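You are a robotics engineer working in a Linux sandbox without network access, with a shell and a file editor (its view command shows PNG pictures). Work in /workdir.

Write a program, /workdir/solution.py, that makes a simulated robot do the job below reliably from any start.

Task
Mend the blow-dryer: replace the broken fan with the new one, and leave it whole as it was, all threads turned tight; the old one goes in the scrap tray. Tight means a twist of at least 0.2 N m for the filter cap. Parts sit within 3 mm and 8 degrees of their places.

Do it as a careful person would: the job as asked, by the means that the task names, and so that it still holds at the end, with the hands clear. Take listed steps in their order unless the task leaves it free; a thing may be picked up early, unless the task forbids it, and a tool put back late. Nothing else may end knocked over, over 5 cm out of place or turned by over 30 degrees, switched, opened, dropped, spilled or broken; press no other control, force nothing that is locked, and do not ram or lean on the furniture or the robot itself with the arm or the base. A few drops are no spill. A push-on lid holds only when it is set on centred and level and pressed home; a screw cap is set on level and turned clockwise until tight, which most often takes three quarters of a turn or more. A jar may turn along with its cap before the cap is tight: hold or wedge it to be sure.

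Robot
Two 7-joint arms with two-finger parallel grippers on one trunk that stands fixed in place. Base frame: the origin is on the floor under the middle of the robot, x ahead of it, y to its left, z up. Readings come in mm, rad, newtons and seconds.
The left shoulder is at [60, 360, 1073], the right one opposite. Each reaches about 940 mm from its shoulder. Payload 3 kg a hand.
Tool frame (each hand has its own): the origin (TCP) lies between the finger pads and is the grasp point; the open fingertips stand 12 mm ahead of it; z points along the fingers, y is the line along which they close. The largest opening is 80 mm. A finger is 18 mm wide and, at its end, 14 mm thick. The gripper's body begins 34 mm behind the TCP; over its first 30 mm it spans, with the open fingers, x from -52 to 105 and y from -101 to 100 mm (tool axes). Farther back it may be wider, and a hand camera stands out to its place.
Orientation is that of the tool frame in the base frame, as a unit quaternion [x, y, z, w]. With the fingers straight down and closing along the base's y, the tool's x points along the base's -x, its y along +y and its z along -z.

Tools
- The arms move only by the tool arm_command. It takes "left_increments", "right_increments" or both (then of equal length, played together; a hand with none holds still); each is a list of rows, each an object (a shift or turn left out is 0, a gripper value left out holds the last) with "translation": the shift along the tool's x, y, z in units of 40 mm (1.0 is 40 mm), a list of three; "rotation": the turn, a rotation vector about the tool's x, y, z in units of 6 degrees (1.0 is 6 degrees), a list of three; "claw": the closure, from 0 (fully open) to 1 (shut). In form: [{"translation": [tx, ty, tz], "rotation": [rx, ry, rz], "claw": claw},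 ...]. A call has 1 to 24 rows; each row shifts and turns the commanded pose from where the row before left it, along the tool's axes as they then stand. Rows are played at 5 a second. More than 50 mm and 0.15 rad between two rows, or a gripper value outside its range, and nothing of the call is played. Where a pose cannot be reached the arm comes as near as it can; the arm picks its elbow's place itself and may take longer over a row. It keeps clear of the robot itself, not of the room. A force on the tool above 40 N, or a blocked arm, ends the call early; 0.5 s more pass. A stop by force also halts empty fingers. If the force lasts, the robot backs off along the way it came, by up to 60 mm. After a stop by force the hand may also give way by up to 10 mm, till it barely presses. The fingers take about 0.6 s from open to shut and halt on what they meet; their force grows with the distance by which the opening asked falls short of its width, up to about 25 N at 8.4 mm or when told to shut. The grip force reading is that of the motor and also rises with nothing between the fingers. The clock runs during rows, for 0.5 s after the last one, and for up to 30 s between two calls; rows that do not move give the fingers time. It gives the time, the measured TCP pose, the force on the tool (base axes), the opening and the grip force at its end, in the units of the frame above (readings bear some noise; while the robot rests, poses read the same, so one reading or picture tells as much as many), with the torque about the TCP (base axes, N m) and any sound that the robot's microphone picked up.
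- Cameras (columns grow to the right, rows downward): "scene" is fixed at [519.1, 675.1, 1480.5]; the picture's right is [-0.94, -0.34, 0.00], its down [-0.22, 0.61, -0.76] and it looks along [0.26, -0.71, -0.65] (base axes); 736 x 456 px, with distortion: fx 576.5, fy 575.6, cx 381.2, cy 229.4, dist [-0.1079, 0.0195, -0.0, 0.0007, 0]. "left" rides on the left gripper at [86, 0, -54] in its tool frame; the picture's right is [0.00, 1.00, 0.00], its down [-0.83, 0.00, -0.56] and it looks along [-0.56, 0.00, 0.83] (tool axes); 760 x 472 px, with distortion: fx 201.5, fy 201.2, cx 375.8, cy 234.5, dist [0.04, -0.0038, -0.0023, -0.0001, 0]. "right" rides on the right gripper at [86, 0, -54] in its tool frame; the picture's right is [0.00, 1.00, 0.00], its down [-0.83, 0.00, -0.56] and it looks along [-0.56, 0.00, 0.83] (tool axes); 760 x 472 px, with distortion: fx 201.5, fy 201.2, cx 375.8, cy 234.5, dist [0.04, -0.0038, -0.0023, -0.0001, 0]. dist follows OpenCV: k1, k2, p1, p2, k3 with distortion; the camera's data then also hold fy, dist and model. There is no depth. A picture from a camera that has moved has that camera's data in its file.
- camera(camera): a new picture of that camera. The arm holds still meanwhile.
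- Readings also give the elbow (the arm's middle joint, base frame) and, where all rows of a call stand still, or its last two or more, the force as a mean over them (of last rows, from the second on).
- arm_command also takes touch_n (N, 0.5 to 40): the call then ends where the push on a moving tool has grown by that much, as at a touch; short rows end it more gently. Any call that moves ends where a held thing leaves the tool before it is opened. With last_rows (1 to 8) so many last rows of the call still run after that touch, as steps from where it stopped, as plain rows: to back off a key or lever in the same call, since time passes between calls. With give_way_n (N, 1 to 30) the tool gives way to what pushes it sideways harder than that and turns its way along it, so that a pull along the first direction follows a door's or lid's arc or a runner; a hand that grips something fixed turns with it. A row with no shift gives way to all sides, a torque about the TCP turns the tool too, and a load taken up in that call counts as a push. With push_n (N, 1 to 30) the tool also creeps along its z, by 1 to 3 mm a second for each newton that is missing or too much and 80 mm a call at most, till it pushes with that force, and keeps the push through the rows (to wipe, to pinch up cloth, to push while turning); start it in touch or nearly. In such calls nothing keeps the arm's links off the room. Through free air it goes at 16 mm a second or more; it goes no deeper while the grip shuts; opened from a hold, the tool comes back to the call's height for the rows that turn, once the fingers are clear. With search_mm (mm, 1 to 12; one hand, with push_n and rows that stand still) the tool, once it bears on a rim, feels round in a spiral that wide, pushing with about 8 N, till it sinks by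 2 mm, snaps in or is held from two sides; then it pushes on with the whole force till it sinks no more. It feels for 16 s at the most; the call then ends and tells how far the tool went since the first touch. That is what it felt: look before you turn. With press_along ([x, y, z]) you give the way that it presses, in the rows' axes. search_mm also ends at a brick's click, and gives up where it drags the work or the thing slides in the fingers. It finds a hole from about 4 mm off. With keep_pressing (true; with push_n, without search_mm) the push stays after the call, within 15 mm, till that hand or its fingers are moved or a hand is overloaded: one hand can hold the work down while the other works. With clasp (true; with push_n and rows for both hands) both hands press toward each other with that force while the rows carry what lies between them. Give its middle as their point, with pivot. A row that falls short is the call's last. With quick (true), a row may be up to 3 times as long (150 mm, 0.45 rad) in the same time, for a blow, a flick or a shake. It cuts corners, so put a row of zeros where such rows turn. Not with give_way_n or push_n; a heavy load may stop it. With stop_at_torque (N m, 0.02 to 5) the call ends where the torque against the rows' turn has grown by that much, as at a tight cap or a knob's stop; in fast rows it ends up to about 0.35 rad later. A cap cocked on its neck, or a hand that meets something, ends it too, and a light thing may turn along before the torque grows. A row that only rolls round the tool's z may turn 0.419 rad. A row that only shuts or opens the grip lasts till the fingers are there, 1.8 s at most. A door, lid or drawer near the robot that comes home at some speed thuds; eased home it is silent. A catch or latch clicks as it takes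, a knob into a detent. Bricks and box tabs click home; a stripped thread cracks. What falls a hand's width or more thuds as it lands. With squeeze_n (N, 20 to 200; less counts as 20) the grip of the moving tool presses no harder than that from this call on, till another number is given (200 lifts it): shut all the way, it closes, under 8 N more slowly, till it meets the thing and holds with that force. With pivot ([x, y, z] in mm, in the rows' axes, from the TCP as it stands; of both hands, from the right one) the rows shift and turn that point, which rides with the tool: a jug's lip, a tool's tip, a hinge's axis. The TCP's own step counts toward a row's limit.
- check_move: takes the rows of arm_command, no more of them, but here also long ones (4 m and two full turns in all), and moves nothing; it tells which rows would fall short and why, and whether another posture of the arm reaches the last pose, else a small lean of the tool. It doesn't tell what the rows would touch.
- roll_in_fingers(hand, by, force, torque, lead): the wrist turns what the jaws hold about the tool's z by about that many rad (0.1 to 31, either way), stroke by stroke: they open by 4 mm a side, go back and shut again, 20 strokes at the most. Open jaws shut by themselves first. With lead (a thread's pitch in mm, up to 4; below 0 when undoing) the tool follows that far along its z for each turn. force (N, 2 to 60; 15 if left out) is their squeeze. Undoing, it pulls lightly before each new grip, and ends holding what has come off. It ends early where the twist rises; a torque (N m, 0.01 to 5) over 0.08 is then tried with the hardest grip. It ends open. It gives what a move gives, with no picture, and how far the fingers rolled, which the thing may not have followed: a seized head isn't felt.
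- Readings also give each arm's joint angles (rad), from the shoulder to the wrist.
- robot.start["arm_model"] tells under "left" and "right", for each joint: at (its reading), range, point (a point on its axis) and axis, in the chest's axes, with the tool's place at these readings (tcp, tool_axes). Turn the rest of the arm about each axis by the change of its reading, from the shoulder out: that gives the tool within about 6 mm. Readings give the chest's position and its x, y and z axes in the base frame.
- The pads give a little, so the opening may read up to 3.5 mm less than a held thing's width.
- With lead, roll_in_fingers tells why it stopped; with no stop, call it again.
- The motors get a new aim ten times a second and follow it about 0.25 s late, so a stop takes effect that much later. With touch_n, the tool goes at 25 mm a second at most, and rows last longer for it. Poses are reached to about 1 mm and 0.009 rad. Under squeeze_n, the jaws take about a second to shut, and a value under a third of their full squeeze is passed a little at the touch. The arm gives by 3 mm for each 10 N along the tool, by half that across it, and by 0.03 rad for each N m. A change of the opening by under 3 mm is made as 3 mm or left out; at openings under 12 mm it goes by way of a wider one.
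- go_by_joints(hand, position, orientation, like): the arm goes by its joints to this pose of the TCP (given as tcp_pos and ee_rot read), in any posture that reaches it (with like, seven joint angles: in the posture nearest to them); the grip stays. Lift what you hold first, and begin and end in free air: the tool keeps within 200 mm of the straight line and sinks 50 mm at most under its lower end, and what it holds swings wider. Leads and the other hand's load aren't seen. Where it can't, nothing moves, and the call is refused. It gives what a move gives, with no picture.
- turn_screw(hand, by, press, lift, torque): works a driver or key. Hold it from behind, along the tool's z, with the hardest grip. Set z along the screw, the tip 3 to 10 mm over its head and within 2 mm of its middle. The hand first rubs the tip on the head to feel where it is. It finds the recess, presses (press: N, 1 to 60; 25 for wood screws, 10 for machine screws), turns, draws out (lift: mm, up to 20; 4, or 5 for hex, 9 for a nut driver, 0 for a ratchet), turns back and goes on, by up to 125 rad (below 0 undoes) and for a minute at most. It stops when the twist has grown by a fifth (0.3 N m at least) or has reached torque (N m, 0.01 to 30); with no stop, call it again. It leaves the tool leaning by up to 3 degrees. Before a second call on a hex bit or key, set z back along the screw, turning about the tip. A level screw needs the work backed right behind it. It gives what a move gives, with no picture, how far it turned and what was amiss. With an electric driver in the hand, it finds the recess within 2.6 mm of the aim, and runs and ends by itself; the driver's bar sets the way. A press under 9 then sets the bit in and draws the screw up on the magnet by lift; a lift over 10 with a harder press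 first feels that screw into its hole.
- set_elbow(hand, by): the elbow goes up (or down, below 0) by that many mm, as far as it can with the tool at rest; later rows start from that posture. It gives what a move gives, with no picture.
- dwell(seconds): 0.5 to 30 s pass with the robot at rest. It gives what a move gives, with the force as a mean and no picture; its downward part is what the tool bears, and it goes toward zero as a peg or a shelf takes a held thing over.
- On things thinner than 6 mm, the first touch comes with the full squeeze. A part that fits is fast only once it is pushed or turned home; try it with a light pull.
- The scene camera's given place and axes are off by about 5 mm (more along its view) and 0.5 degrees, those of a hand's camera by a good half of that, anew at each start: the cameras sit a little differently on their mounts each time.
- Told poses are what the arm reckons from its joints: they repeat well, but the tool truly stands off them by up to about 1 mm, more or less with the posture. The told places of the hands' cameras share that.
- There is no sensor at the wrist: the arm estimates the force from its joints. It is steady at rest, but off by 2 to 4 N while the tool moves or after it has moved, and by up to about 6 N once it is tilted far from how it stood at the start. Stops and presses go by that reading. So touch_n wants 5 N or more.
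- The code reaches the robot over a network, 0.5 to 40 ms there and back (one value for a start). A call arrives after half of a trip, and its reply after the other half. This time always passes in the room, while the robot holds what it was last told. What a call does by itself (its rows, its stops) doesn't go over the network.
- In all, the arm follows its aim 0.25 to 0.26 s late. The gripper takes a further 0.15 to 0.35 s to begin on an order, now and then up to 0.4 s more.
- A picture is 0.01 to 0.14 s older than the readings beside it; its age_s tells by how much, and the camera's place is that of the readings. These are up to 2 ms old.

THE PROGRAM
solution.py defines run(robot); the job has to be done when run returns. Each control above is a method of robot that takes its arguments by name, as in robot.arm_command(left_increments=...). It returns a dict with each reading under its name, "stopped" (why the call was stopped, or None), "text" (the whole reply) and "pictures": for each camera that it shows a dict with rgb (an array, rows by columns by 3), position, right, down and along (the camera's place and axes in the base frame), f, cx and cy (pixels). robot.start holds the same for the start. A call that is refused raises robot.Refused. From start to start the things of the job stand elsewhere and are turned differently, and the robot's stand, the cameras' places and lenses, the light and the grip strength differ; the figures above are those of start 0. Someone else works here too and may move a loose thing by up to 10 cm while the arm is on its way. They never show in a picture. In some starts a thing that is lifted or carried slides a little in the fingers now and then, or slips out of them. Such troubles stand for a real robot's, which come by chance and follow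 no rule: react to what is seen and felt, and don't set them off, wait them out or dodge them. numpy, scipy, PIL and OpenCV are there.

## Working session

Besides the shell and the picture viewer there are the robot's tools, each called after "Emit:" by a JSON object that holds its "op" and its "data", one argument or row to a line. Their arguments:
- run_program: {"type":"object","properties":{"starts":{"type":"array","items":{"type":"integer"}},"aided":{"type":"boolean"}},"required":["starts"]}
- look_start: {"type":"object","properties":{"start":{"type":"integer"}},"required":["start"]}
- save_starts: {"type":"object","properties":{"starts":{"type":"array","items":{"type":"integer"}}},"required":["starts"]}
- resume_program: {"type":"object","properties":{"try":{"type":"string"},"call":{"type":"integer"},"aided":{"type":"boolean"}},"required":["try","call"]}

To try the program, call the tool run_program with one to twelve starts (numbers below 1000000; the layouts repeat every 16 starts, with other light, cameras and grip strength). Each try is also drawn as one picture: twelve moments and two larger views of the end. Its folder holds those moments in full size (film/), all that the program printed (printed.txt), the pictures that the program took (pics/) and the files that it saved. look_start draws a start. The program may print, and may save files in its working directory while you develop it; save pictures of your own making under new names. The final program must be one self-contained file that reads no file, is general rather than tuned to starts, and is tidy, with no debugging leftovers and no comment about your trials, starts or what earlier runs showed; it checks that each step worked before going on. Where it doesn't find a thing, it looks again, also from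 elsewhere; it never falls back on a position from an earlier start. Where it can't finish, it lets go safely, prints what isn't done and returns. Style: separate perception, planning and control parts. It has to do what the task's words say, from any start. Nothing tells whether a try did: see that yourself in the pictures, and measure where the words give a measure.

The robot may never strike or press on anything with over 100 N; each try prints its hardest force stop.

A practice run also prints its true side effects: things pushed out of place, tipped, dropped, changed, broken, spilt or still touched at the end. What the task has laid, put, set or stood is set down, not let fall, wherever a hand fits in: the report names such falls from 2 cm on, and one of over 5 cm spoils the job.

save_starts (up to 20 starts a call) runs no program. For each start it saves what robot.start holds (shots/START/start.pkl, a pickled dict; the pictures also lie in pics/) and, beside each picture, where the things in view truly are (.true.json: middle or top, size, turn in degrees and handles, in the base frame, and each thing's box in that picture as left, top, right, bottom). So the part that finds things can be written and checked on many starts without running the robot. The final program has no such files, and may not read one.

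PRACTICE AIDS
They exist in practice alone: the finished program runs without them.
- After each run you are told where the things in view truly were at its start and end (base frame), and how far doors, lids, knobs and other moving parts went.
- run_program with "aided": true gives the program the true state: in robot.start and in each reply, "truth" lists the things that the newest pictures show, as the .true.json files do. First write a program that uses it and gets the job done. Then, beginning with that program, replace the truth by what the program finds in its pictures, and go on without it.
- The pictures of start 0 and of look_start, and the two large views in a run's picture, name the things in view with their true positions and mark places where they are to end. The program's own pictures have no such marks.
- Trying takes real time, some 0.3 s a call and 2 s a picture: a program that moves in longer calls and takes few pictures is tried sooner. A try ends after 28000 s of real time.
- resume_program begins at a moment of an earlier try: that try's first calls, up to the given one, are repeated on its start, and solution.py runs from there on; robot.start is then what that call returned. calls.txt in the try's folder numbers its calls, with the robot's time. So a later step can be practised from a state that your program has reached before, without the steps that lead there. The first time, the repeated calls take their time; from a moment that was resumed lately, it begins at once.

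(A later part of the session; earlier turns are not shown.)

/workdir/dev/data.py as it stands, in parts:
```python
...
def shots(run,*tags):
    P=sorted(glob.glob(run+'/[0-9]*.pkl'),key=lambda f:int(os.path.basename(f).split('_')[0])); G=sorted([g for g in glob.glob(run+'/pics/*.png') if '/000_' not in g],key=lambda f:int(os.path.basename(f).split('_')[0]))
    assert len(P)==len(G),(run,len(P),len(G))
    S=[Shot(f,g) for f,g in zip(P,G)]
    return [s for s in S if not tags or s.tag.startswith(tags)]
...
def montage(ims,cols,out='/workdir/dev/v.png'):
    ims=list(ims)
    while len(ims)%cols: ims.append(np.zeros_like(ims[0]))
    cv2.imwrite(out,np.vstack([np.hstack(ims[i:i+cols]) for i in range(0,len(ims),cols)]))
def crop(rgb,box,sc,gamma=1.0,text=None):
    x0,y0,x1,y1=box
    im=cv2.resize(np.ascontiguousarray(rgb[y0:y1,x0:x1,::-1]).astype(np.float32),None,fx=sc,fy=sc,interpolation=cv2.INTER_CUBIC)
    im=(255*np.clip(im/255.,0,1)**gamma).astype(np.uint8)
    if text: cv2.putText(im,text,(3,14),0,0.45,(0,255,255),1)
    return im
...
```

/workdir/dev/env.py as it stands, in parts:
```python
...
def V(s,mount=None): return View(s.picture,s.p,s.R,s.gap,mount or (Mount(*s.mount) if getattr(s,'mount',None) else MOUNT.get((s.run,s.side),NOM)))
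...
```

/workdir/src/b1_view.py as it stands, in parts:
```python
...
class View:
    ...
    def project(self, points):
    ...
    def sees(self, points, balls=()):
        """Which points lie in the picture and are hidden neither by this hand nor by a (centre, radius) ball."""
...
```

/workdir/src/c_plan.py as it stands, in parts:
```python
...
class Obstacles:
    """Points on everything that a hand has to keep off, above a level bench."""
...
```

```bash
cd /workdir; cat src/b1_view.py src/b3_parts.py; cat dev/t_tumble.py; cat dev/env.py
```

```text
# ---------------------------------------------------------------------------------------------
# Perception
# ---------------------------------------------------------------------------------------------

@dataclass(frozen=True)
class Mount:
    """A hand camera's place and axes in the tool frame, and the gains that take out its colour cast."""
    place: np.ndarray
    axes: np.ndarray
    gains: np.ndarray


class View:
    """A hand camera's picture, with the pose and opening of the hand that took it."""

    def __init__(self, picture, tcp, tool, gap, mount=None):
        told_axes = Rotation.from_matrix([picture["right"], picture["down"], picture["along"]]).as_matrix()
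        self.mount = mount or Mount((np.array(picture["position"]) - tcp) @ tool, told_axes @ tool, np.ones(3))
        self.rgb = np.ascontiguousarray(picture["rgb"] * self.mount.gains, np.float32)
        self.tcp, self.tool, self.gap = tcp, tool, gap
        self.focal = np.array([picture["f"], picture.get("fy", picture["f"])])
        self.centre = np.array([picture["cx"], picture["cy"]])
        self.dist = np.array(picture.get("dist", np.zeros(5)), float)

    @property
    def origin(self):
        return self.tcp + self.tool @ self.mount.place

    @cached_property
    def tones(self):
        """Lightness, blue against yellow, and red against green."""
        mix = np.array([[1 / 3, 1 / 3, 1 / 3], [-0.5, -0.5, 1], [1, -1, 0]], np.float32)
        return cv2.GaussianBlur(self.rgb, (0, 0), 0.7) @ mix.T

    @cached_property
    def colours(self):
        """Lightness against the whole picture's, and the logarithms of blue over red and green over both."""
        smooth = cv2.GaussianBlur(self.rgb, (0, 0), 1.0)
        red, green, blue = np.moveaxis(np.log(smooth + 4), -1, 0)
        return np.dstack([smooth.mean(-1) / self.brightness, blue - red, green - (red + blue) / 2])

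    @cached_property
    def brightness(self):
        return float(np.median(self.rgb[::8, ::8]))

    def project(self, points):
        local = (points - self.origin) @ (self.tool @ self.mount.axes.T)
        depth = np.maximum(local[..., 2], 1e-3)
        x, y = np.clip(local[..., 0] / depth, -3, 3), np.clip(local[..., 1] / depth, -3, 3)
        k1, k2, p1, p2, k3 = self.dist
        r2 = np.minimum(x * x + y * y, 6.0)
        gain = 1 + r2 * (k1 + r2 * (k2 + r2 * k3))
        bent = [x * gain + 2 * p1 * x * y + p2 * (r2 + 2 * x * x), y * gain + 2 * p2 * x * y + p1 * (r2 + 2 * y * y)]
        return np.stack(bent, -1) * self.focal + self.centre

    def scale_at(self, point):
        """Pixels to the millimetre."""
        return self.focal[0] / np.linalg.norm(point - self.origin)

    def colours_at(self, points):
        return np.moveaxis(sample(self.colours, self.project(points)), -1, 0)

    def sees(self, points, balls=()):
        """Which points lie in the picture and are hidden neither by this hand nor by a (centre, radius) ball."""
        pixels = self.project(points)
        height, width = self.rgb.shape[:2]
        seen = ((pixels > 1) & (pixels < (width - 2, height - 2))).all(-1)
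        lens, local = self.mount.place, (points - self.tcp) @ self.tool
        ray = local - lens
        for x in (10.0, 0.0, -10.0):
            share = (x - lens[0]) / np.minimum(ray[..., 0], -1e-6)
            side, z = np.abs(lens[1] + share * ray[..., 1]) - self.gap / 2, lens[2] + share * ray[..., 2]
            finger = (z < 13.5) & (side > -1.5 + np.clip(-12 - z, 0, 8)) & (side < 16 + np.clip(-4 - z, 0, 14))
            seen &= (share > 1) | ~(finger | (z < -26))
        length = np.linalg.norm(ray, axis=-1)
        for centre, radius in balls:
            to_ball = (centre - self.origin) @ self.tool
            along = ray @ to_ball / length
            seen &= (along > length) | (to_ball @ to_ball - along ** 2 > radius ** 2)
        return seen


def sample(image, pixels):
    flat = pixels.reshape(-1, 2).astype(np.float32)
    padded = np.pad(flat, ((0, -len(flat) % 1024), (0, 0))).reshape(-1, 1024, 2)
    values = cv2.remap(image, padded, None, cv2.INTER_LINEAR, borderMode=cv2.BORDER_REPLICATE)
    return values.reshape(-1, *image.shape[2:])[:len(flat)].reshape(pixels.shape[:-1] + image.shape[2:])


LIGHTER, DARKER, DIFFERENT = (1, 0, 0), (-1, 0, 0), (0, 0, 0)
DULLER, LESS_BLUE, LESS_RED = (-0.5, -2, 0), (0, -5, 0), (0, 0, -1)


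@dataclass
class Outline:
    """Edge points, their tangents and outward directions, and how the tones change going outward."""
    points: np.ndarray
    tangents: np.ndarray
    outward: np.ndarray
    change: np.ndarray

    @staticmethod
    def join(pieces):
        return Outline(*[np.concatenate([getattr(piece, name) for piece in pieces])
                         for name in ("points", "tangents", "outward", "change")])

    @staticmethod
    def line(start, end, outward, change, count=16):
        points = np.linspace(start, end, count)
        return Outline(points, np.tile(unit(points[-1] - points[0]), (count, 1)), np.tile(outward, (count, 1)),
                       np.tile(change, (count, 1)))

    @staticmethod
    def arc(radius, z, first, last, change, spacing=1.3):
        angles = np.linspace(first, last, int(np.radians(last - first) * radius / spacing) + 2)
        return Outline(radius * heading(angles) + z * UP, heading(angles + 90), heading(angles),
                       np.tile(change, (len(angles), 1)))

    def placed(self, origin, axes=np.eye(3)):
        return Outline(origin + self.points @ axes.T, self.tangents @ axes.T, self.outward @ axes.T, self.change)

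    def where(self, keep):
        return Outline(self.points[keep], self.tangents[keep], self.outward[keep], self.change[keep])


def edge_strength(view, outline, points, reach):
    """For each set of points (a shifted copy of the outline's), how well each lies on an edge, from -1 to 1."""
    here = view.project(outline.points)
    normals = unit((view.project(outline.points + 0.1 * outline.tangents) - here)[:, ::-1] * (1, -1))
    normals *= np.sign(((view.project(outline.points + 0.1 * outline.outward) - here) * normals).sum(1))[:, None]
    pixels = view.project(points)
    step = sample(view.tones, pixels + reach * normals) - sample(view.tones, pixels - reach * normals)
    step = ndimage.uniform_filter1d(step, 5, axis=-2)
    step = np.where(outline.change.any(1), (step * outline.change).sum(-1), np.linalg.norm(step, axis=-1))
    return step / (np.abs(step) + 0.25 * view.brightness)


def climb(score, start, span, finest=0.05):
    """Coarse-to-fine grid search for the parameters with the highest score; score(trials, coarseness)."""
    best, span = np.array(start, float), np.array(span, float)
    ticks = np.linspace(-1, 1, 13)
    while True:
        trials = best + lattice(*[ticks * s if s else [0.0] for s in span])
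        spacing = span * (ticks[1] - ticks[0])
        values = score(trials, spacing.max())
        best = trials[np.argmax(values)]
        if spacing.max() <= finest:
            return best, float(values.max())
        span, ticks = spacing * 1.2, np.linspace(-1, 1, 5)


PAD_SHIFT = np.array([0.5, 0.0, -2.0])


def pad_outline(gap):
    """The dark finger pads as the hand's own camera sees them, in the tool frame."""
    pieces = []
    for side in (1.0, -1.0):
        inner, root, outer = side * (gap / 2 + np.array([1.5, 8.1, 8.93]))
        pieces += [Outline.line((9, inner, 11), (9, root, 11), (0, 0, 1), LIGHTER, 12),
                   Outline.line((9, outer, 9.5), (9, outer, -1), (0, side, 0), LIGHTER),
                   Outline.line((6, root, -3.23), (-7, root, -3.23), (0, side, 0), LIGHTER),
                   Outline.line((-9, inner, -3.23), (-9, root - side, -3.23), (-1, 0, 0), LIGHTER, 12)]
    return Outline.join(pieces).placed(PAD_SHIFT)


def calibrated_mount(view):
    """Where the camera truly sits, from where it sees the hand's open pads, and its cast, from the white body."""
    outline = pad_outline(view.gap).placed(view.tcp, view.tool)

    def score(shifts, coarseness):
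        points = outline.points - (shifts @ view.tool.T)[:, None]
        return edge_strength(view, outline, points, max(0.8, 1.2 * coarseness)).mean(1)

    shift, quality = climb(score, np.zeros(3), (10, 10, 10))
    third = view.rgb.shape[1] // 3
    white = np.median(view.rgb[-40:-8, third:-third], axis=(0, 1))
    return Mount(view.mount.place + shift, view.mount.axes, white.mean() / white) if quality > 0.25 else None


# Edges of things round their z axis: kind, radius, height or heights over the foot, and the change going outward.
CAP_EDGES = [("top", 28.8, 49.8, LIGHTER), ("sides", 28.9, (6, 44), LIGHTER), ("bottom", 29.0, 0.0, LIGHTER)]
BASKET_CONTOUR = [("top", 22.3, 38.0, LESS_BLUE), ("sides", 22.6, (4, 34), LESS_BLUE), ("bottom", 23.0, 0.0, LESS_BLUE)]
BASKET_ON_MAT = [("far", 22.3, 38.0, DULLER), ("near", 22.0, 37.5, DULLER)]
BASKET_TOP = [("far", 22.3, 38.0, DIFFERENT), ("far", 20.0, 37.7, LIGHTER), ("near", 22.4, 36.3, DARKER),
              ("near", 19.5, 36.5, LIGHTER), ("sides", 22.3, (10, 32), DIFFERENT)]
BASKET_SEATED = BASKET_TOP + [("near", 23.2, 7.5, DARKER)]
BASKET_HELD = BASKET_TOP + [("near", 23.0, -0.3, LIGHTER)]
FAN_EDGES = [("far", 6.9, 22.5, DARKER), ("near", 7.1, 22.5, DARKER), ("near", 20.0, 0.5, DARKER)]
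OLD_FAN_ON_MAT = FAN_EDGES[:2] + [("near", 19.0, 1.0, DIFFERENT)]
FAN_HELD = [("near", 20.0, 0.25, DARKER), ("near", 18.6, 1.3, LIGHTER), ("sides", 6.6, (12, 21), DARKER)]
MOTOR_EDGES = [("far", 11.2, 0.0, DARKER), ("near", 11.1, 0.0, DARKER),
               ("far", 2.5, 13.9, DARKER), ("near", 2.5, 13.9, DARKER)]
TRAY_EDGES = [("square", 49.0, (1.0, 25.0), LESS_RED)]


def shape_outline(shape, eye, sparse=1.0):
    """The edges of a shape as seen from a point, both in the shape's own frame."""
    toward, distance = np.degrees(np.arctan2(eye[1], eye[0])), np.hypot(eye[0], eye[1])
    pieces = []
    for kind, radius, z, change in shape:
        half = np.degrees(np.arccos(min(radius / max(distance, 1e-6), 0.9)))
        spacing = sparse * radius ** 0.5 / 4
        if kind in ("top", "bottom"):
            kind = "far" if (eye[2] > z) == (kind == "top") else "near"
        if kind == "near":
            pieces.append(Outline.arc(radius, z, toward - half, toward + half, change, spacing))
        elif kind == "far":
            pieces.append(Outline.arc(radius, z, toward + half, toward + 360 - half, change, spacing))
        elif kind == "square":
            for out in heading(np.arange(0, 360, 90)):
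                middle = radius * out + z[0 if eye @ out > radius else 1] * UP
                along = 0.8 * radius * np.cross(UP, out)
                pieces.append(Outline.line(middle - along, middle + along, out, change, 30))
        elif distance > 1.3 * radius:
            for out in heading(toward + np.array([half, -half])):
                start, end = (radius * out + height * UP for height in z)
                pieces.append(Outline.line(start, end, out, change, int(20 / sparse)))
    return Outline.join(pieces)


def visible_outline(view, shape, foot, axes=np.eye(3)):
    outline = shape_outline(shape, (view.origin - foot) @ axes).placed(foot, axes)
    return outline.where(view.sees(outline.points))


def fit_shape(views, shape, foot, span, axes=np.eye(3)):
    """The place of a shape near a guess, and how well its edges match there."""
    for span in (np.array(span, float), np.minimum(span, 0.8)):
        pairs = [(view, visible_outline(view, shape, foot, axes)) for view in views]
        pairs = [(view, outline) for view, outline in pairs if len(outline.points) > 15]
        if not pairs:
            return foot, 0.0

        def score(shifts, coarseness):
            return np.mean([edge_strength(view, outline, outline.points + shifts[:, None],
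                                          max(0.8, 0.6 * coarseness * view.scale_at(foot))).mean(1)
                            for view, outline in pairs], axis=0)

        shift, quality = climb(score, np.zeros(3), span)
        foot = foot + shift
    return foot, quality


@dataclass(frozen=True)
class Looks:
    """A part's edges on the bench, on the dryer and in the hand, and the colour of its top out to a radius."""
    standing: list
    seated: list
    held: list
    top_radius: float
    light: tuple
    blue: tuple
    green: tuple

    def likeness(self, light, blue, green):
        ranges = ((light, self.light, 0.1), (blue, self.blue, 0.03), (green, self.green, 0.015))
        return np.prod([ramp(value, low - soft, low) * ramp(value, high + soft, high)
                        for value, (low, high), soft in ranges], axis=0)


LOOKS = {
    CAP: Looks(CAP_EDGES, CAP_EDGES, CAP_EDGES, 24.0, (0.0, 0.55), (-0.15, 0.12), (-0.05, 0.05)),
    BASKET: Looks(BASKET_ON_MAT, BASKET_SEATED, BASKET_HELD, 17.0, (0.5, 2.0), (0.0, 0.1), (-0.03, 0.015)),
    OLD_FAN: Looks(OLD_FAN_ON_MAT, FAN_EDGES, FAN_HELD, 4.0, (0.25, 1.7), (-0.75, -0.38), (0.07, 0.17)),
    NEW_FAN: Looks(FAN_EDGES, FAN_EDGES, FAN_HELD, 4.0, (1.0, 4.0), (-0.06, 0.05), (-0.03, 0.03)),
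}
# The parts that can be stood up after a fall: their contours, and the lightness that tells top from open end.
CUPS = {CAP: (CAP_EDGES, 0.17), BASKET: (BASKET_CONTOUR, 0.65)}


def top_likeness(view, part, feet):
    """How much of the top of a part standing at each foot has the part's own colour."""
    looks = LOOKS[part]
    top = looks.top_radius * np.vstack([heading(np.arange(0, 360, 40)), heading(np.arange(0, 360, 90)) / 2])
    return looks.likeness(*view.colours_at(feet[..., None, :] + top + part.height * UP)).mean(-1)


def match_map(views, part, spots, balls, shape, lies):
    """How well edges and colour match a part over each of some spots close together, for each way it may lie."""
    centre, scores = spots.mean(0), np.zeros((len(views), len(lies), len(spots)))
    for view, view_scores in zip(views, scores):
        colour = top_likeness(view, part, spots) * view.sees(spots + part.height * UP, balls)
        likely = colour > 0.3
        for lie, score in zip(lies if likely.any() else (), view_scores):
            foot = centre + lie.foot(part)
            outline = shape_outline(shape, (view.origin - foot) @ lie.axes, 2.0).placed(foot, lie.axes)
            points, reach = outline.points + (spots[likely] - centre)[:, None], max(1.0, 1.2 * view.scale_at(foot))
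            score[likely] = colour[likely] * edge_strength(view, outline, points, reach).mean(1)
    return np.sort(scores, axis=0)[-3:].mean(0)


def best_lie(views, scene, part, around, radius, shape, stances, least, earlier=()):
    """Where on the bench, and at which (tilt, yaw), a part matches best; None if nowhere well enough.

    What matches as well in earlier views, taken before the part came there, does not count.
    """
    balls, best = dryer_balls(scene), None
    lies = [Lie(part.middle_height(tilt) * UP, tilt, yaw) for tilt, yaw in stances]
    tile = lattice(np.arange(-24, 25, 2.0), np.arange(-24, 25, 2.0), [0.0])
    steps = np.arange(-((radius + 25) // 50), (radius + 25) // 50 + 1) * 50
    for offset in lattice(steps, steps, [0.0]):
        spots = at_height(around, scene.bench) + offset + tile
        spots = spots[(np.linalg.norm((spots - around)[:, :2], axis=1) < radius) & scene.has_room(spots, part)]
        scores = match_map(views, part, spots, balls, shape, lies) if len(spots) else np.zeros((1, 1))
        if earlier and scores.max() > least:
            scores -= np.maximum(match_map(earlier, part, spots, balls, shape, lies), 0)
        if scores.max() > least:
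            way, spot = np.unravel_index(scores.argmax(), scores.shape)
            least, best = scores.max(), replace(lies[way], middle=spots[spot] + lies[way].middle)
    if best is None:
        return None
    views = [view for view in views if view.sees(best.middle + part.height / 2 * UP, balls)]
    foot, _ = fit_shape(views, shape, best.foot(part), (2.5, 2.5, 0), best.axes)
    return replace(best, middle=best.middle + foot - best.foot(part))


def find_standing(views, scene, part, around, radius):
    """The foot of the part where it stands upright on the bench within a radius, or None."""
    lie = best_lie(views, scene, part, around, radius, LOOKS[part].standing, [(0, 0)], 0.25)
    return lie and lie.foot(part)


def find_again(view, scene, part):
    """The foot of a standing part near its known place, or None. In that very place its edges are proof enough."""
    foot = find_standing([view], scene, part, scene.lying[part], 130)
    if foot is not None:
        return foot
    foot, match = fit_shape([view], LOOKS[part].standing, scene.lying[part], (3, 3, 0))
    return foot if match > 0.28 else None


def end_lightness(views, part, lie, end):
    """How light the top (1) or the bottom (-1) end of a lying part looks; None if no view faces it."""
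    outward = end * lie.axes[:, 2]
    middle = lie.middle + part.height / 2 * outward
    face = middle + 0.6 * part.radius * heading(np.arange(0, 360, 20)) @ lie.axes.T
    seen = [view.colours_at(face)[0] for view in views if unit(view.origin - middle) @ outward > 0.25]
    return np.median(seen) if seen else None


def find_cup(views, scene, part, around, radius):
    """How a cap or basket rests on the bench within a radius, or None. Its open end is the darker one."""
    contour, in_shade = CUPS[part]
    stances = [(0, 0)] + [(90, yaw) for yaw in range(0, 180, 10)]
    lie = best_lie(views, scene, part, around, radius, contour, stances, 0.18, scene.first_views)
    if lie is None:
        return None
    top, bottom = (end_lightness(views, part, lie, end) or in_shade for end in (1, -1))
    return lie if top > bottom else Lie(lie.middle, 180 - lie.tilt, lie.yaw + 180)


def find_seated(views, scene, part):
    """The foot of the part where it sits on the dryer, home or a little above, or None."""
    foot, match = fit_shape(views, LOOKS[part].seated, scene.seat(part) + 4 * UP, (7, 7, 9))
    return foot if match > 0.18 and max(top_likeness(view, part, foot) for view in views) > 0.5 else None


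def find_motor(views, scene):
    """The middle of the bare motor's top, or None."""
    top, match = fit_shape(views, MOTOR_EDGES, scene.axis + MOTOR_TOP * UP, (6, 6, 4))
    return top if match > 0.33 else None


def find_held(view, part, foot):
    """The foot of an upright held part in the tool frame, or None. One picture does not tell a fan's height."""
    span = (6, 6, 0 if part == NEW_FAN else 8)
    foot, match = fit_shape([view], LOOKS[part].held, view.tcp + view.tool @ foot, span)
    return (foot - view.tcp) @ view.tool if match > 0.2 else None


def describe_bench(views, scene):
    """Fill in the scene round a dryer whose axis is known. Returns the name of the first thing not found."""
    scene.first_views = views
    scene.handle = find_handle(views, scene.axis)
    if scene.handle is None:
        return "the handle"
    tray = find_tray(views, scene)
    if tray is None:
        return "the scrap tray"
    scene.tray, scene.tray_yaw = tray
    scene.backdrop = find_backdrop(views, scene)
    if scene.backdrop is None:
        return "the leaflet"
    mat = find_mat(views, scene)
    if mat is None:
        return "the mat"
    scene.mat, scene.bare_spots = mat
    scene.clutter, scene.low_clutter = find_clutter(views, scene)
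    scene.lying[NEW_FAN] = find_standing(views, scene, NEW_FAN, scene.axis, 330)
    return "the new fan" if scene.lying[NEW_FAN] is None else None

def run(robot):
    global SPY
    SPY=Spy(robot); job=SPY.job=Job(SPY)
    rng=np.random.default_rng(int(np.sum(SPY.start['pictures']['scene']['rgb'][::9,::9]))+1)
    out=[]
    try:
        job.survey(); sc=job.scene; job.persist(job.set_aside,CAP); job.persist(job.set_aside,BASKET)
        def tumble(part):
            if tumble.done: return
            h=job.fetch(part,[job.worker.side]); sc.lying.pop(part); tumble.done=True
            p=sc.axis+(-95,rng.uniform(-130,130),215); a=Pose(p,rng.choice([-90,90] if h.side=='right' else [-90,-90,60])+rng.uniform(-15,8),rng.choice([-1,1])*rng.uniform(35,50))
            a=Pose(p,np.clip(a.yaw,*YAW_RANGE[h.side]),a.lean)
            h.move(*h.path_over(Pose(p,a.yaw),job.height),a); h.open(); SPY.log('THROW',part.name); h.move(Pose(p+15*UP,a.yaw))
            raise Lost('thrown',h.point)
        for part in (CAP,BASKET,CAP):
            tumble.done=False; n=SPY.calls
            try: job.persist(tumble,part); r='ok'
            except Trouble as t: r=str(t)
            t=SPY.known[part.name]; out.append((part.name,r,t['tilt'],SPY.calls-n))
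            if r!='ok': break
    except Exception: print(traceback.format_exc()[-400:])
    job.withdraw(); print(out); SPY.log('END',0)
import sys,glob,time,pickle; sys.path.insert(0,'/workdir/dev')
from data import *
for _f in sorted(glob.glob('/workdir/src/[abc]*.py')): exec(compile(open(_f).read(),_f,'exec'))
np.set_printoptions(suppress=True,linewidth=200,precision=2)
NOM=Mount(np.array([86.3,0,-54.]),Rot.from_matrix([[0,1,0],[-.8271,0,-.562],[-.562,0,.8271]]).as_matrix(),np.ones(3))
def V(s,mount=None): return View(s.picture,s.p,s.R,s.gap,mount or (Mount(*s.mount) if getattr(s,'mount',None) else MOUNT.get((s.run,s.side),NOM)))
try: MOUNT={k:Mount(*m) for k,m in pickle.load(open('/workdir/dev/mounts.pkl','rb')).items()}
except Exception: MOUNT={}

def SC(run):
    d=pickle.load(open('/workdir/dev/scenes.pkl','rb'))[run]; L=d['low_clutter']; d['low_clutter']=L[(L[:,1]<d['mat'][:,1].min())|(L[:,1]>d['mat'][:,1].max())]; return Scene(**(d|{'backdrop':Plane(*d['backdrop'])}))

_SCN={}
def scene_of(run):
    if run not in _SCN:
        S=shots(run,'survey'); c=at_height(next(s for s in S[::-1] if 'filter cap' in s.T).foot('filter cap'),740)
        sc=Scene(c,0); describe_bench([V(s) for s in S if 'lookat' not in s.tag and getattr(s,'mount',None)],sc); _SCN[run]=sc
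    return _SCN[run]
def at(run,*calls): return [s for s in shots(run) if s.call in calls]
```

```bash
cd /workdir
grep -v '^[0-9]*    |' runs/036_start10/log.txt | cut -c1-330 | head -40; echo ------; grep -v '^[0-9]*    |' runs/036_start13/log.txt | cut -c1-330 | sed -n '12,60p'; cat src/b2_survey.py; cat dev/data.py | head -60
```

```text
6 find_dryer  [778.6 -90.2 739.1]  q 0.41 0.3s
26 find_seated filter cap [778.1 -88.2 858.1] err [ 0.1 -0.2  0.1] tilt 0 q 0.38 0.3s
26 find_handle  65.5  q 0.38 0.1s
26 find_tray  (array([ 807.9, -219. ,  740.1]), -1.0)  q 0.29 0.4s
26 find_standing new fan [686.6 -10.2 740.1] err [-0.4 -1.2  0.1] tilt 0 q 0.34 1.5s
32 find_seated filter cap [777.8 -88.1 857.9] err [-0.2 -0.1 -0.1] tilt 0 q 0.37 0.3s
39 first_reachable right a bare spot -> Pose(point=array([ 678.1, -148.2,  777.1]), yaw=0, lean=0.0)
39 carry filter cap 230 0.0s
46 find_standing filter cap [ 677.8 -148.4  740.1] err [-0.2 -0.4  0.1] tilt 0 q 0.45 0.1s
52 find_seated lint basket [778.1 -87.3 864. ] err [ 0.1  0.7 -0. ] tilt 0 q 0.31 0.6s
62 first_reachable right a bare spot -> Pose(point=array([ 638.1, -218.2,  768.6]), yaw=40, lean=0.0)
62 carry lint basket 230 0.0s
63 TROUBLE the lint basket slipped out of the fingers
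79 find_tray  (array([ 809.7, -219.2,  740.1]), -1.0)  q 0.30 0.4s
79 find_cup lint basket Lie(middle=array([ 731.3, -178. ,  763.1]), tilt=90, yaw=280) TRUE {'name': 'lint basket', 'centre': [729.0, -172.0, 769.0], 'size': [46.0, 46.0, 38.0], 'yaw': 151.0, 'tilt': 142, 'foot_top_z': [734.0, 803.0]} q 0.23 3.2s
91 find_cup lint basket None TRUTH [ 729. -172.  734.] tilt 142 q 0.23 0.8s
91 TROUBLE the lint basket is not where it was
107 find_tray  (array([ 809.3, -219.4,  740.1]), -1.0)  q 0.29 0.4s
107 find_cup lint basket Lie(middle=array([ 731.9, -178.6,  763.1]), tilt=90, yaw=280) TRUE {'name': 'lint basket', 'centre': [729.0, -172.0, 769.0], 'size': [46.0, 46.0, 38.0], 'yaw': 151.0, 'tilt': 142, 'foot_top_z': [734.0, 803.0]} q 0.22 3.8s
119 find_cup lint basket None TRUTH [ 729. -172.  734.] tilt 142 q 0.22 0.8s
119 TROUBLE the lint basket is not where it was
135 find_tray  (array([ 808.5, -219.4,  740.1]), -1.0)  q 0.28 0.4s
135 find_cup lint basket Lie(middle=array([ 733.2, -179.8,  763.1]), tilt=90, yaw=90) TRUE {'name': 'lint basket', 'centre': [729.0, -172.0, 769.0], 'size': [46.0, 46.0, 38.0], 'yaw': 151.0, 'tilt': 142, 'foot_top_z': [734.0, 803.0]} q 0.25 3.3s
147 find_cup lint basket None TRUTH [ 729. -172.  734.] tilt 142 q 0.25 0.8s
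147 TROUBLE the lint basket is not where it was
163 find_tray  (array([ 809.5, -219.7,  740.1]), -1.0)  q 0.30 0.4s
163 find_cup lint basket Lie(middle=array([ 732. , -179. ,  763.1]), tilt=90, yaw=280) TRUE {'name': 'lint basket', 'centre': [729.0, -172.0, 769.0], 'size': [46.0, 46.0, 38.0], 'yaw': 151.0, 'tilt': 142, 'foot_top_z': [734.0, 803.0]} q 0.23 3.4s
175 find_cup lint basket None TRUTH [ 729. -172.  734.] tilt 142 q 0.23 0.9s
175 TROUBLE the lint basket is not where it was
191 find_tray  (array([ 808.9, -219.3,  740.1]), -1.0)  q 0.30 0.4s
191 find_cup lint basket Lie(middle=array([ 730.9, -170.2,  763.1]), tilt=90, yaw=280) TRUE {'name': 'lint basket', 'centre': [729.0, -172.0, 769.0], 'size': [46.0, 46.0, 38.0], 'yaw': 151.0, 'tilt': 142, 'foot_top_z': [734.0, 803.0]} q 0.19 3.4s
203 find_cup lint basket None TRUTH [ 729. -172.  734.] tilt 142 q 0.19 0.9s
203 TROUBLE the lint basket is not where it was
219 find_tray  (array([ 809.7, -219.5,  740.1]), -1.0)  q 0.29 0.4s
219 find_cup lint basket Lie(middle=array([ 727.8, -172. ,  763.1]), tilt=90, yaw=300) TRUE {'name': 'lint basket', 'centre': [729.0, -172.0, 769.0], 'size': [46.0, 46.0, 38.0], 'yaw': 151.0, 'tilt': 142, 'foot_top_z': [734.0, 803.0]} q 0.19 3.7s
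231 find_cup lint basket None TRUTH [ 729. -172.  734.] tilt 142 q 0.19 0.9s
231 TROUBLE the lint basket is not where it was
247 find_tray  (array([ 808.3, -219.5,  740.1]), -1.0)  q 0.29 0.4s
247 find_cup lint basket Lie(middle=array([ 728.5, -171.1,  763.1]), tilt=90, yaw=300) TRUE {'name': 'lint basket', 'centre': [729.0, -172.0, 769.0], 'size': [46.0, 46.0, 38.0], 'yaw': 151.0, 'tilt': 142, 'foot_top_z': [734.0, 803.0]} q 0.20 3.5s
259 find_cup lint basket None TRUTH [ 729. -172.  734.] tilt 142 q 0.20 1.0s
------
63 carry lint basket 230 0.0s
69 find_standing lint basket [667.7 151.4 740.3] err [-0.3  0.4  0.3] tilt 0 q 0.36 0.1s
70 plan_grasp filter cap -> ('left', Pose(point=array([678. ,  40.6, 777.3]), yaw=0, lean=0))
72 find_standing filter cap [678.1  39.1 740.3] err [ 0.1 -1.9  0.3] tilt 0 q 0.47 0.1s
75 find_standing filter cap [677.8  40.7 740.3] err [-0.2 -0.3  0.3] tilt 0 q 0.36 0.1s
82 THROW filter cap
83 TROUBLE thrown
99 find_tray  (array([809.7, -19.2, 740.3]), -1.0)  q 0.27 0.4s
99 find_cup filter cap Lie(middle=array([635.5, 100.5, 766.3]), tilt=180, yaw=180) TRUE {'name': 'filter cap', 'centre': [634.0, 105.0, 766.0], 'size': [59.0, 59.0, 52.0], 'yaw': -120.0, 'tilt': 180, 'foot_top_z': [740.0, 792.0]} q 0.27 5.5s
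111 find_cup filter cap Lie(middle=array([634.8, 104.4, 766.3]), tilt=180, yaw=180) TRUE {'name': 'filter cap', 'centre': [634.0, 105.0, 766.0], 'size': [59.0, 59.0, 52.0], 'yaw': -120.0, 'tilt': 180, 'foot_top_z': [740.0, 792.0]} q 0.39 1.5s
112 plan_grasp filter cap -> ('left', Pose(point=array([629.9, 101.6, 772. ]), yaw=np.int64(-150), lean=-45))
118 first_reachable left a bare spot -> Pose(point=array([673.1,   1.6, 780.4]), yaw=0, lean=35)
118 carry filter cap 120 0.0s
136 find_cup filter cap Lie(middle=array([666.5,   4.8, 769.8]), tilt=90, yaw=0) TRUE {'name': 'filter cap', 'centre': [666.0, 5.0, 769.0], 'size': [59.0, 59.0, 52.0], 'yaw': 89.0, 'tilt': 90, 'foot_top_z': [728.0, 810.0]} q 0.47 1.4s
137 plan_grasp filter cap -> ('left', Pose(point=array([669.9,   4.8, 777.1]), yaw=np.int64(-180), lean=25))
147 first_reachable left a bare spot -> Pose(point=array([671.6,  39.3, 775.6]), yaw=-160, lean=-55)
147 carry filter cap 77 0.0s
165 find_cup filter cap Lie(middle=array([683.5,  44.1, 766.3]), tilt=0, yaw=0) TRUE {'name': 'filter cap', 'centre': [684.0, 44.0, 766.0], 'size': [59.0, 59.0, 52.0], 'yaw': 164.0, 'tilt': 0, 'foot_top_z': [740.0, 792.0]} q 0.48 1.5s
166 plan_grasp lint basket -> ('left', Pose(point=array([667.7, 151.4, 768.8]), yaw=-25, lean=0))
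168 find_standing lint basket [650.2 166.9 740.3] err [-0.8 -2.1  0.3] tilt 0 q 0.38 0.1s
169 plan_grasp lint basket -> ('left', Pose(point=array([650.2, 166.9, 768.8]), yaw=-5, lean=0))
171 find_standing lint basket [650.8 167.  740.3] err [-0.2 -2.   0.3] tilt 0 q 0.40 0.1s
174 find_standing lint basket [650.4 168.7 740.3] err [-0.6 -0.3  0.3] tilt 0 q 0.34 0.1s
181 THROW lint basket
182 TROUBLE thrown
198 find_tray  (array([810.4, -18.6, 740.3]), 1.0)  q 0.24 0.4s
198 find_cup lint basket None TRUTH [ 583. -184.  740.] tilt 180 q 0.24 3.1s
212 find_tray  (array([809.7, -18.8, 740.3]), -1.0)  q 0.24 0.4s
212 find_cup lint basket None TRUTH [ 583. -184.  740.] tilt 180 q 0.24 3.2s
226 find_tray  (array([809.3, -18.6, 740.3]), -1.0)  q 0.25 0.4s
226 find_cup lint basket None TRUTH [ 583. -184.  740.] tilt 180 q 0.25 3.1s
227 END 0


def ramp(values, low, high):
    return np.clip((values - low) / (high - low), 0, 1)


def blueness(light, blue, green):
    return ramp(blue, 0.35, 0.6) * ramp(light, 0.9, 0.7)


def darkness(light, blue, green):
    return ramp(light, 0.55, 0.35) * ramp(np.abs(blue), 0.5, 0.3)


def redness(light, blue, green):
    return ramp(-blue, 0.2, 0.35) * ramp(-green, 0.07, 0.14)


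def yellowness(light, blue, green):
    return ramp(-blue, 0.3, 0.7) * ramp(green, 0.08, 0.25)


def vividness(light, blue, green):
    return ramp(np.hypot(blue / 2, 2 * green), 0.3, 0.45)


def average_seen(views, points, measure, balls=(), least=1):
    """The mean of a colour measure over the views that see each point; nan where too few do."""
    seen = np.array([view.sees(points, balls) for view in views])
    values = np.array([measure(*view.colours_at(points)) for view in views])
    return np.where(seen.sum(0) >= least, (values * seen).sum(0) / np.maximum(seen.sum(0), 1), np.nan)


def find_dryer(views):
    """The foot of the axis of a blue barrel under a dark cap, or None."""
    def match(view, feet):
        toward = np.degrees(np.arctan2(*(view.origin - feet)[:, 1::-1].T))
        facing = 30 * heading(toward[:, None] + (-38, 0, 38))
        barrel = feet[:, None] + np.hstack([facing + z * UP for z in (92, 110)])
        cap = feet[:, None] + np.hstack([facing + z * UP for z in (126, 144, 162)] + [170 * UP - facing / 2])
        seen = view.sees(feet + 100 * UP)
        return seen * blueness(*view.colours_at(barrel)).mean(1) * darkness(*view.colours_at(cap)).mean(1)

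    feet = lattice(np.arange(400, 950, 7.0), np.arange(-500, 501, 7.0), np.arange(660, 821, 10.0))
    facing_sides = [feet + 30 * unit((view.origin - feet) * (1, 1, 0)) + 100 * UP for view in views]
    feet = feet[sum(blueness(*view.colours_at(side)) > 0.5 for view, side in zip(views, facing_sides)) >= 2]
    if not len(feet):
        return None
    scores = np.sort([match(view, feet) for view in views], axis=0)[-2:].prod(0)
    if scores.max() < 0.25:
        return None
    foot, quality = fit_shape(views, CAP_EDGES, feet[np.argmax(scores)] + CAP.seat * UP, (12, 12, 12))
    return foot - CAP.seat * UP if quality > 0.2 else None


def find_handle(views, axis):
    """The heading of the dark handle with its yellow label, or None."""
    headings = np.arange(0, 360, 0.5)
    body = dryer_balls(Scene(axis, 0.0))[:BODY_BALLS]

    def along(distances, measure):
        points = axis + HANDLE_TOP * UP + heading(headings)[:, None] * np.array(distances)[:, None]
        return np.nan_to_num(average_seen(views, points, measure, body)).mean(1)

    score = along(np.arange(64, 92, 3), yellowness) * along((44, 50, 106, 114, 122), darkness)
    score = ndimage.gaussian_filter1d(score, 4, mode="wrap")
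    return float(headings[np.argmax(score)]) if score.max() > 0.15 else None


BODY_BALLS = 7


def dryer_balls(scene):
    """Balls that cover the dryer, for telling what it hides: first the body, then the handle and its fork."""
    along = heading(scene.handle)
    return ([(scene.axis + z * UP, 37.0) for z in np.linspace(5, scene.dryer_height - 22, BODY_BALLS)]
            + [(scene.axis + u * along + 90 * UP, 21.0) for u in range(45, 126, 16)]
            + [(scene.axis + 91 * along + z * UP, 27.0) for z in (10, 35, 60, 80)])


class Floor:
    """A square grid on the bench round the dryer."""

    def __init__(self, axis, spacing=2.0):
        self.spacing = spacing
        xs, ys = np.arange(-280, 201, spacing), np.arange(-380, 381, spacing)
        self.points = axis + lattice(xs, ys, [0.0]).reshape(len(xs), len(ys), 3)


def find_tray(views, scene):
    """The middle of the red square tray's foot and its yaw, or None."""
    floor = Floor(scene.axis)
    red = average_seen(views, floor.points + 0.7 * TRAY_RIM * UP, redness, dryer_balls(scene))
    evidence = np.nan_to_num(2 * red - 1).astype(np.float32)
    offsets = lattice(np.arange(-45, 46), np.arange(-45, 46), [0]) * floor.spacing
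    best = (0.5, None, None)
    for yaw in range(-45, 45, 2):
        out = np.abs(offsets @ turn("z", yaw)).max(1).reshape(91, 91) - TRAY_HALF
        inside, around = out < 0, (out > 0) & (out < 14)
        kernel = (inside / inside.sum() - around / around.sum()).astype(np.float32) / 2
        match = cv2.filter2D(evidence, -1, kernel, borderType=cv2.BORDER_CONSTANT)
        if match.max() > best[0]:
            best = (match.max(), floor.points.reshape(-1, 3)[np.argmax(match)], float(yaw))
    _, foot, yaw = best
    return None if foot is None else (fit_shape(views, TRAY_EDGES, foot, (9, 9, 0), turn("z", yaw))[0], yaw)


def find_mat(views, scene):
    """The corners of the grey mat that the dryer stands on, and the spots of it that are bare."""
    floor = Floor(scene.axis)
    balls = dryer_balls(scene)

    def greyness(light, blue, green):
        return ramp(blue, 0.08, 0.03) * ramp(blue, -0.33, -0.24) * ramp(np.abs(green), 0.1, 0.06) * (light > 0.4)

    def roughness(light, blue, green):
        light = np.log(light + 0.05)
        return np.abs(cv2.GaussianBlur(light, (0, 0), 0.8) - cv2.GaussianBlur(light, (0, 0), 3.0))

    grey = np.nan_to_num(average_seen(views, floor.points, greyness, balls)) > 0.6
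    grey = ndimage.binary_opening(grey & (scene.backdrop.distance(floor.points) > 4), np.ones((5, 5)))
    labels, _ = ndimage.label(grey)
    close = labels[grey & (np.linalg.norm(floor.points - scene.axis, axis=-1) < 110)]
    if not close.size:
        return None
    mat = labels == np.bincount(close).argmax()
    corners = cv2.boxPoints(cv2.minAreaRect(floor.points[mat][:, :2].astype(np.float32)))
    bare = mat & (np.nan_to_num(average_seen(views, floor.points, roughness, balls), nan=1) < 0.04)
    room = ndimage.distance_transform_edt(ndimage.binary_closing(bare)) * floor.spacing
    return corners, floor.points[::5, ::5][room[::5, ::5] > CAP.radius + 6]


def find_backdrop(views, scene):
    """The leaning sheet behind the dryer: the plane on which the views agree best, or None."""
    balls = dryer_balls(scene)
    ys, zs = np.arange(-170, 191, 4.0), np.arange(8, 130, 3.0)
    y, z = np.meshgrid(ys, zs, indexing="ij")

    def sheet(foot, slope, skew):
        return scene.axis + np.stack([foot + slope * z + skew * y, y, z], -1)

    def agreement(foot, slope, skew, blur):
        points = sheet(foot, slope, skew)
        details, seen = [], np.array([view.sees(points, balls) for view in views])
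        for view in views:
            light = np.log(view.colours_at(points)[0] + 0.2)
            details.append(cv2.GaussianBlur(light, (0, 0), blur) - cv2.GaussianBlur(light, (0, 0), 4 * blur))
        details = np.clip(details, -0.2, 0.2) * seen
        own = (details ** 2).sum(0)
        return (details.sum(0) ** 2 - own).sum() / max((own * (seen.sum(0) - 1)).sum(), 1e-6)

    start = max(lattice(np.arange(70, 260, 9.0), (0.3, 0.5, 0.7, 0.9), (0.0,)), key=lambda p: agreement(*p, 1.5))
    best = optimize.minimize(lambda p: -agreement(*p, 0.7), start, method="Nelder-Mead", options={
        "initial_simplex": start + np.diag([0, 5, 0.1, 0.02])[:, 1:], "xatol": 0.05, "fatol": 0.002, "maxfev": 150})
    foot, slope, skew = best.x
    return Plane(scene.axis + (foot, 0, 0), unit(np.array([-1, skew, slope]))) if -best.fun > 0.25 else None


def find_clutter(views, scene):
    """Points on the columns beside the mat that look coloured from every view, and a layer for low things."""
    ground = Floor(scene.axis, 6.0).points
    off_mat = (scene.inside_mat(ground) < -4) & (scene.backdrop.distance(ground) > 0)
    levels = np.arange(0, 170, 6.0)
    columns = ground[:, :, None] + levels[:, None] * UP
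    solid = np.nan_to_num(average_seen(views, columns, vividness, dryer_balls(scene), 3))
    filled = np.cumsum(solid, axis=-1) / np.arange(1, len(levels) + 1)
    tops = (levels * ((solid > 0.85) & (filled > 0.7))).max(-1) * off_mat
    tops = np.maximum(tops, ndimage.maximum_filter(tops, 3) - 6)
    standing = (levels <= tops[..., None]) & (levels > LOW_CLUTTER) & off_mat[..., None]
    beside = (ground[..., 1] < scene.mat[:, 1].min()) | (ground[..., 1] > scene.mat[:, 1].max())
    return columns[standing], ground[off_mat & beside] + LOW_CLUTTER * UP
import glob,pickle,os,cv2,numpy as np
from scipy.spatial.transform import Rotation as Rot
class Shot:
    def __init__(s,f,png):
        d=pickle.load(open(f,'rb')); s.__dict__.update(d); s.png=png; s.run=os.path.dirname(f); s.name=os.path.basename(s.run)+'/'+os.path.basename(f)[:-4]
        s.T={t['name']:t for t in (d['truth'] or []) if 'centre' in t}
        s.tray=next((t for t in (d['truth'] or []) if t['name']=='scrap tray' and 'top' in t),None)
        if s.q is not None: s.R=Rot.from_quat(s.q).as_matrix(); s.p=np.array(s.p)
    @property
    def rgb(s): return cv2.imread(s.png)[:,:,::-1]
    @property
    def picture(s): return dict(s.pic,rgb=s.rgb)
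    def foot(s,name):
        t=s.T[name]; return np.array([*t['centre'][:2],t['foot_top_z'][0]])
def shots(run,*tags):
    P=sorted(glob.glob(run+'/[0-9]*.pkl'),key=lambda f:int(os.path.basename(f).split('_')[0])); G=sorted([g for g in glob.glob(run+'/pics/*.png') if '/000_' not in g],key=lambda f:int(os.path.basename(f).split('_')[0]))
    assert len(P)==len(G),(run,len(P),len(G))
    S=[Shot(f,g) for f,g in zip(P,G)]
    return [s for s in S if not tags or s.tag.startswith(tags)]
RUNS=sorted(glob.glob('/workdir/runs/01[78]_*'),key=lambda r:int(r.split('start')[-1]))
def montage(ims,cols,out='/workdir/dev/v.png'):
    ims=list(ims)
    while len(ims)%cols: ims.append(np.zeros_like(ims[0]))
    cv2.imwrite(out,np.vstack([np.hstack(ims[i:i+cols]) for i in range(0,len(ims),cols)]))
def crop(rgb,box,sc,gamma=1.0,text=None):
    x0,y0,x1,y1=box
    im=cv2.resize(np.ascontiguousarray(rgb[y0:y1,x0:x1,::-1]).astype(np.float32),None,fx=sc,fy=sc,interpolation=cv2.INTER_CUBIC)
    im=(255*np.clip(im/255.,0,1)**gamma).astype(np.uint8)
    if text: cv2.putText(im,text,(3,14),0,0.45,(0,255,255),1)
    return im
def dots(im,uv,box,sc,col=(0,255,0),r=0):
    for p in (np.reshape(uv,(-1,2))-box[:2]+0.5)*sc-0.5:
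        if np.isfinite(p).all() and np.abs(p).max()<1e4: cv2.circle(im,(int(round(p[0])),int(round(p[1]))),r,col,-1)
    return im
```

```bash
cd /workdir; cat > dev/q1.py <<'E'
from env import *
ims=[]
for run,name,calls in (('runs/036_start10','lint basket',(70,92)),('runs/036_start13','lint basket',(183,199))):
    run='/workdir/'+run
    S=[s for s in shots(run) if calls[0]<=s.call<=calls[1]]
    k=0
    for s in S[::-1]:
        if name not in s.T: continue
        v=V(s); c=np.array(s.T[name]['centre']); u=v.project(c).astype(int)
        if not v.sees(c): continue
        x0=int(np.clip(u[0]-60,0,640)); y0=int(np.clip(u[1]-60,0,352))
        ims.append(crop(s.rgb,(x0,y0,x0+120,y0+120),2.6,text=s.name[4:28])); k+=1
        if k==4: break
    while k<4: ims.append(np.zeros_like(ims[0])); k+=1
montage(ims,4)
E
cd dev && python q1.py; sed -n '/^5[0-9] /p;/^6[0-5] /p' ../runs/036_start10/log.txt | cut -c1-250; sed -n '55,66p' ../runs/036_start10/calls.txt
```

```text
52 find_seated lint basket [778.1 -87.3 864. ] err [ 0.1  0.7 -0. ] tilt 0 q 0.31 0.6s
62 first_reachable right a bare spot -> Pose(point=array([ 638.1, -218.2,  768.6]), yaw=40, lean=0.0)
62 carry lint basket 230 0.0s
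63    | setaside-unload-setdown-lint ['heard: thud', 'stopped in row 5 (right hand): the held thing left the tool; the commanded pose is now the measured one'] right [ 670.6 -187.3  971. ] F[1.1 0.1 2.3]
63 TROUBLE the lint basket slipped out of the fingers
55 123.6 s arm_command
56 124.3 s arm_command
57 125.0 s arm_command
58 125.7 s arm_command
59 127.6 s arm_command
60 129.2 s arm_command
61 131.3 s arm_command
62 131.7 s check_move
63 133.1 s arm_command
64 133.8 s arm_command
65 134.5 s arm_command
66 136.8 s arm_command
```

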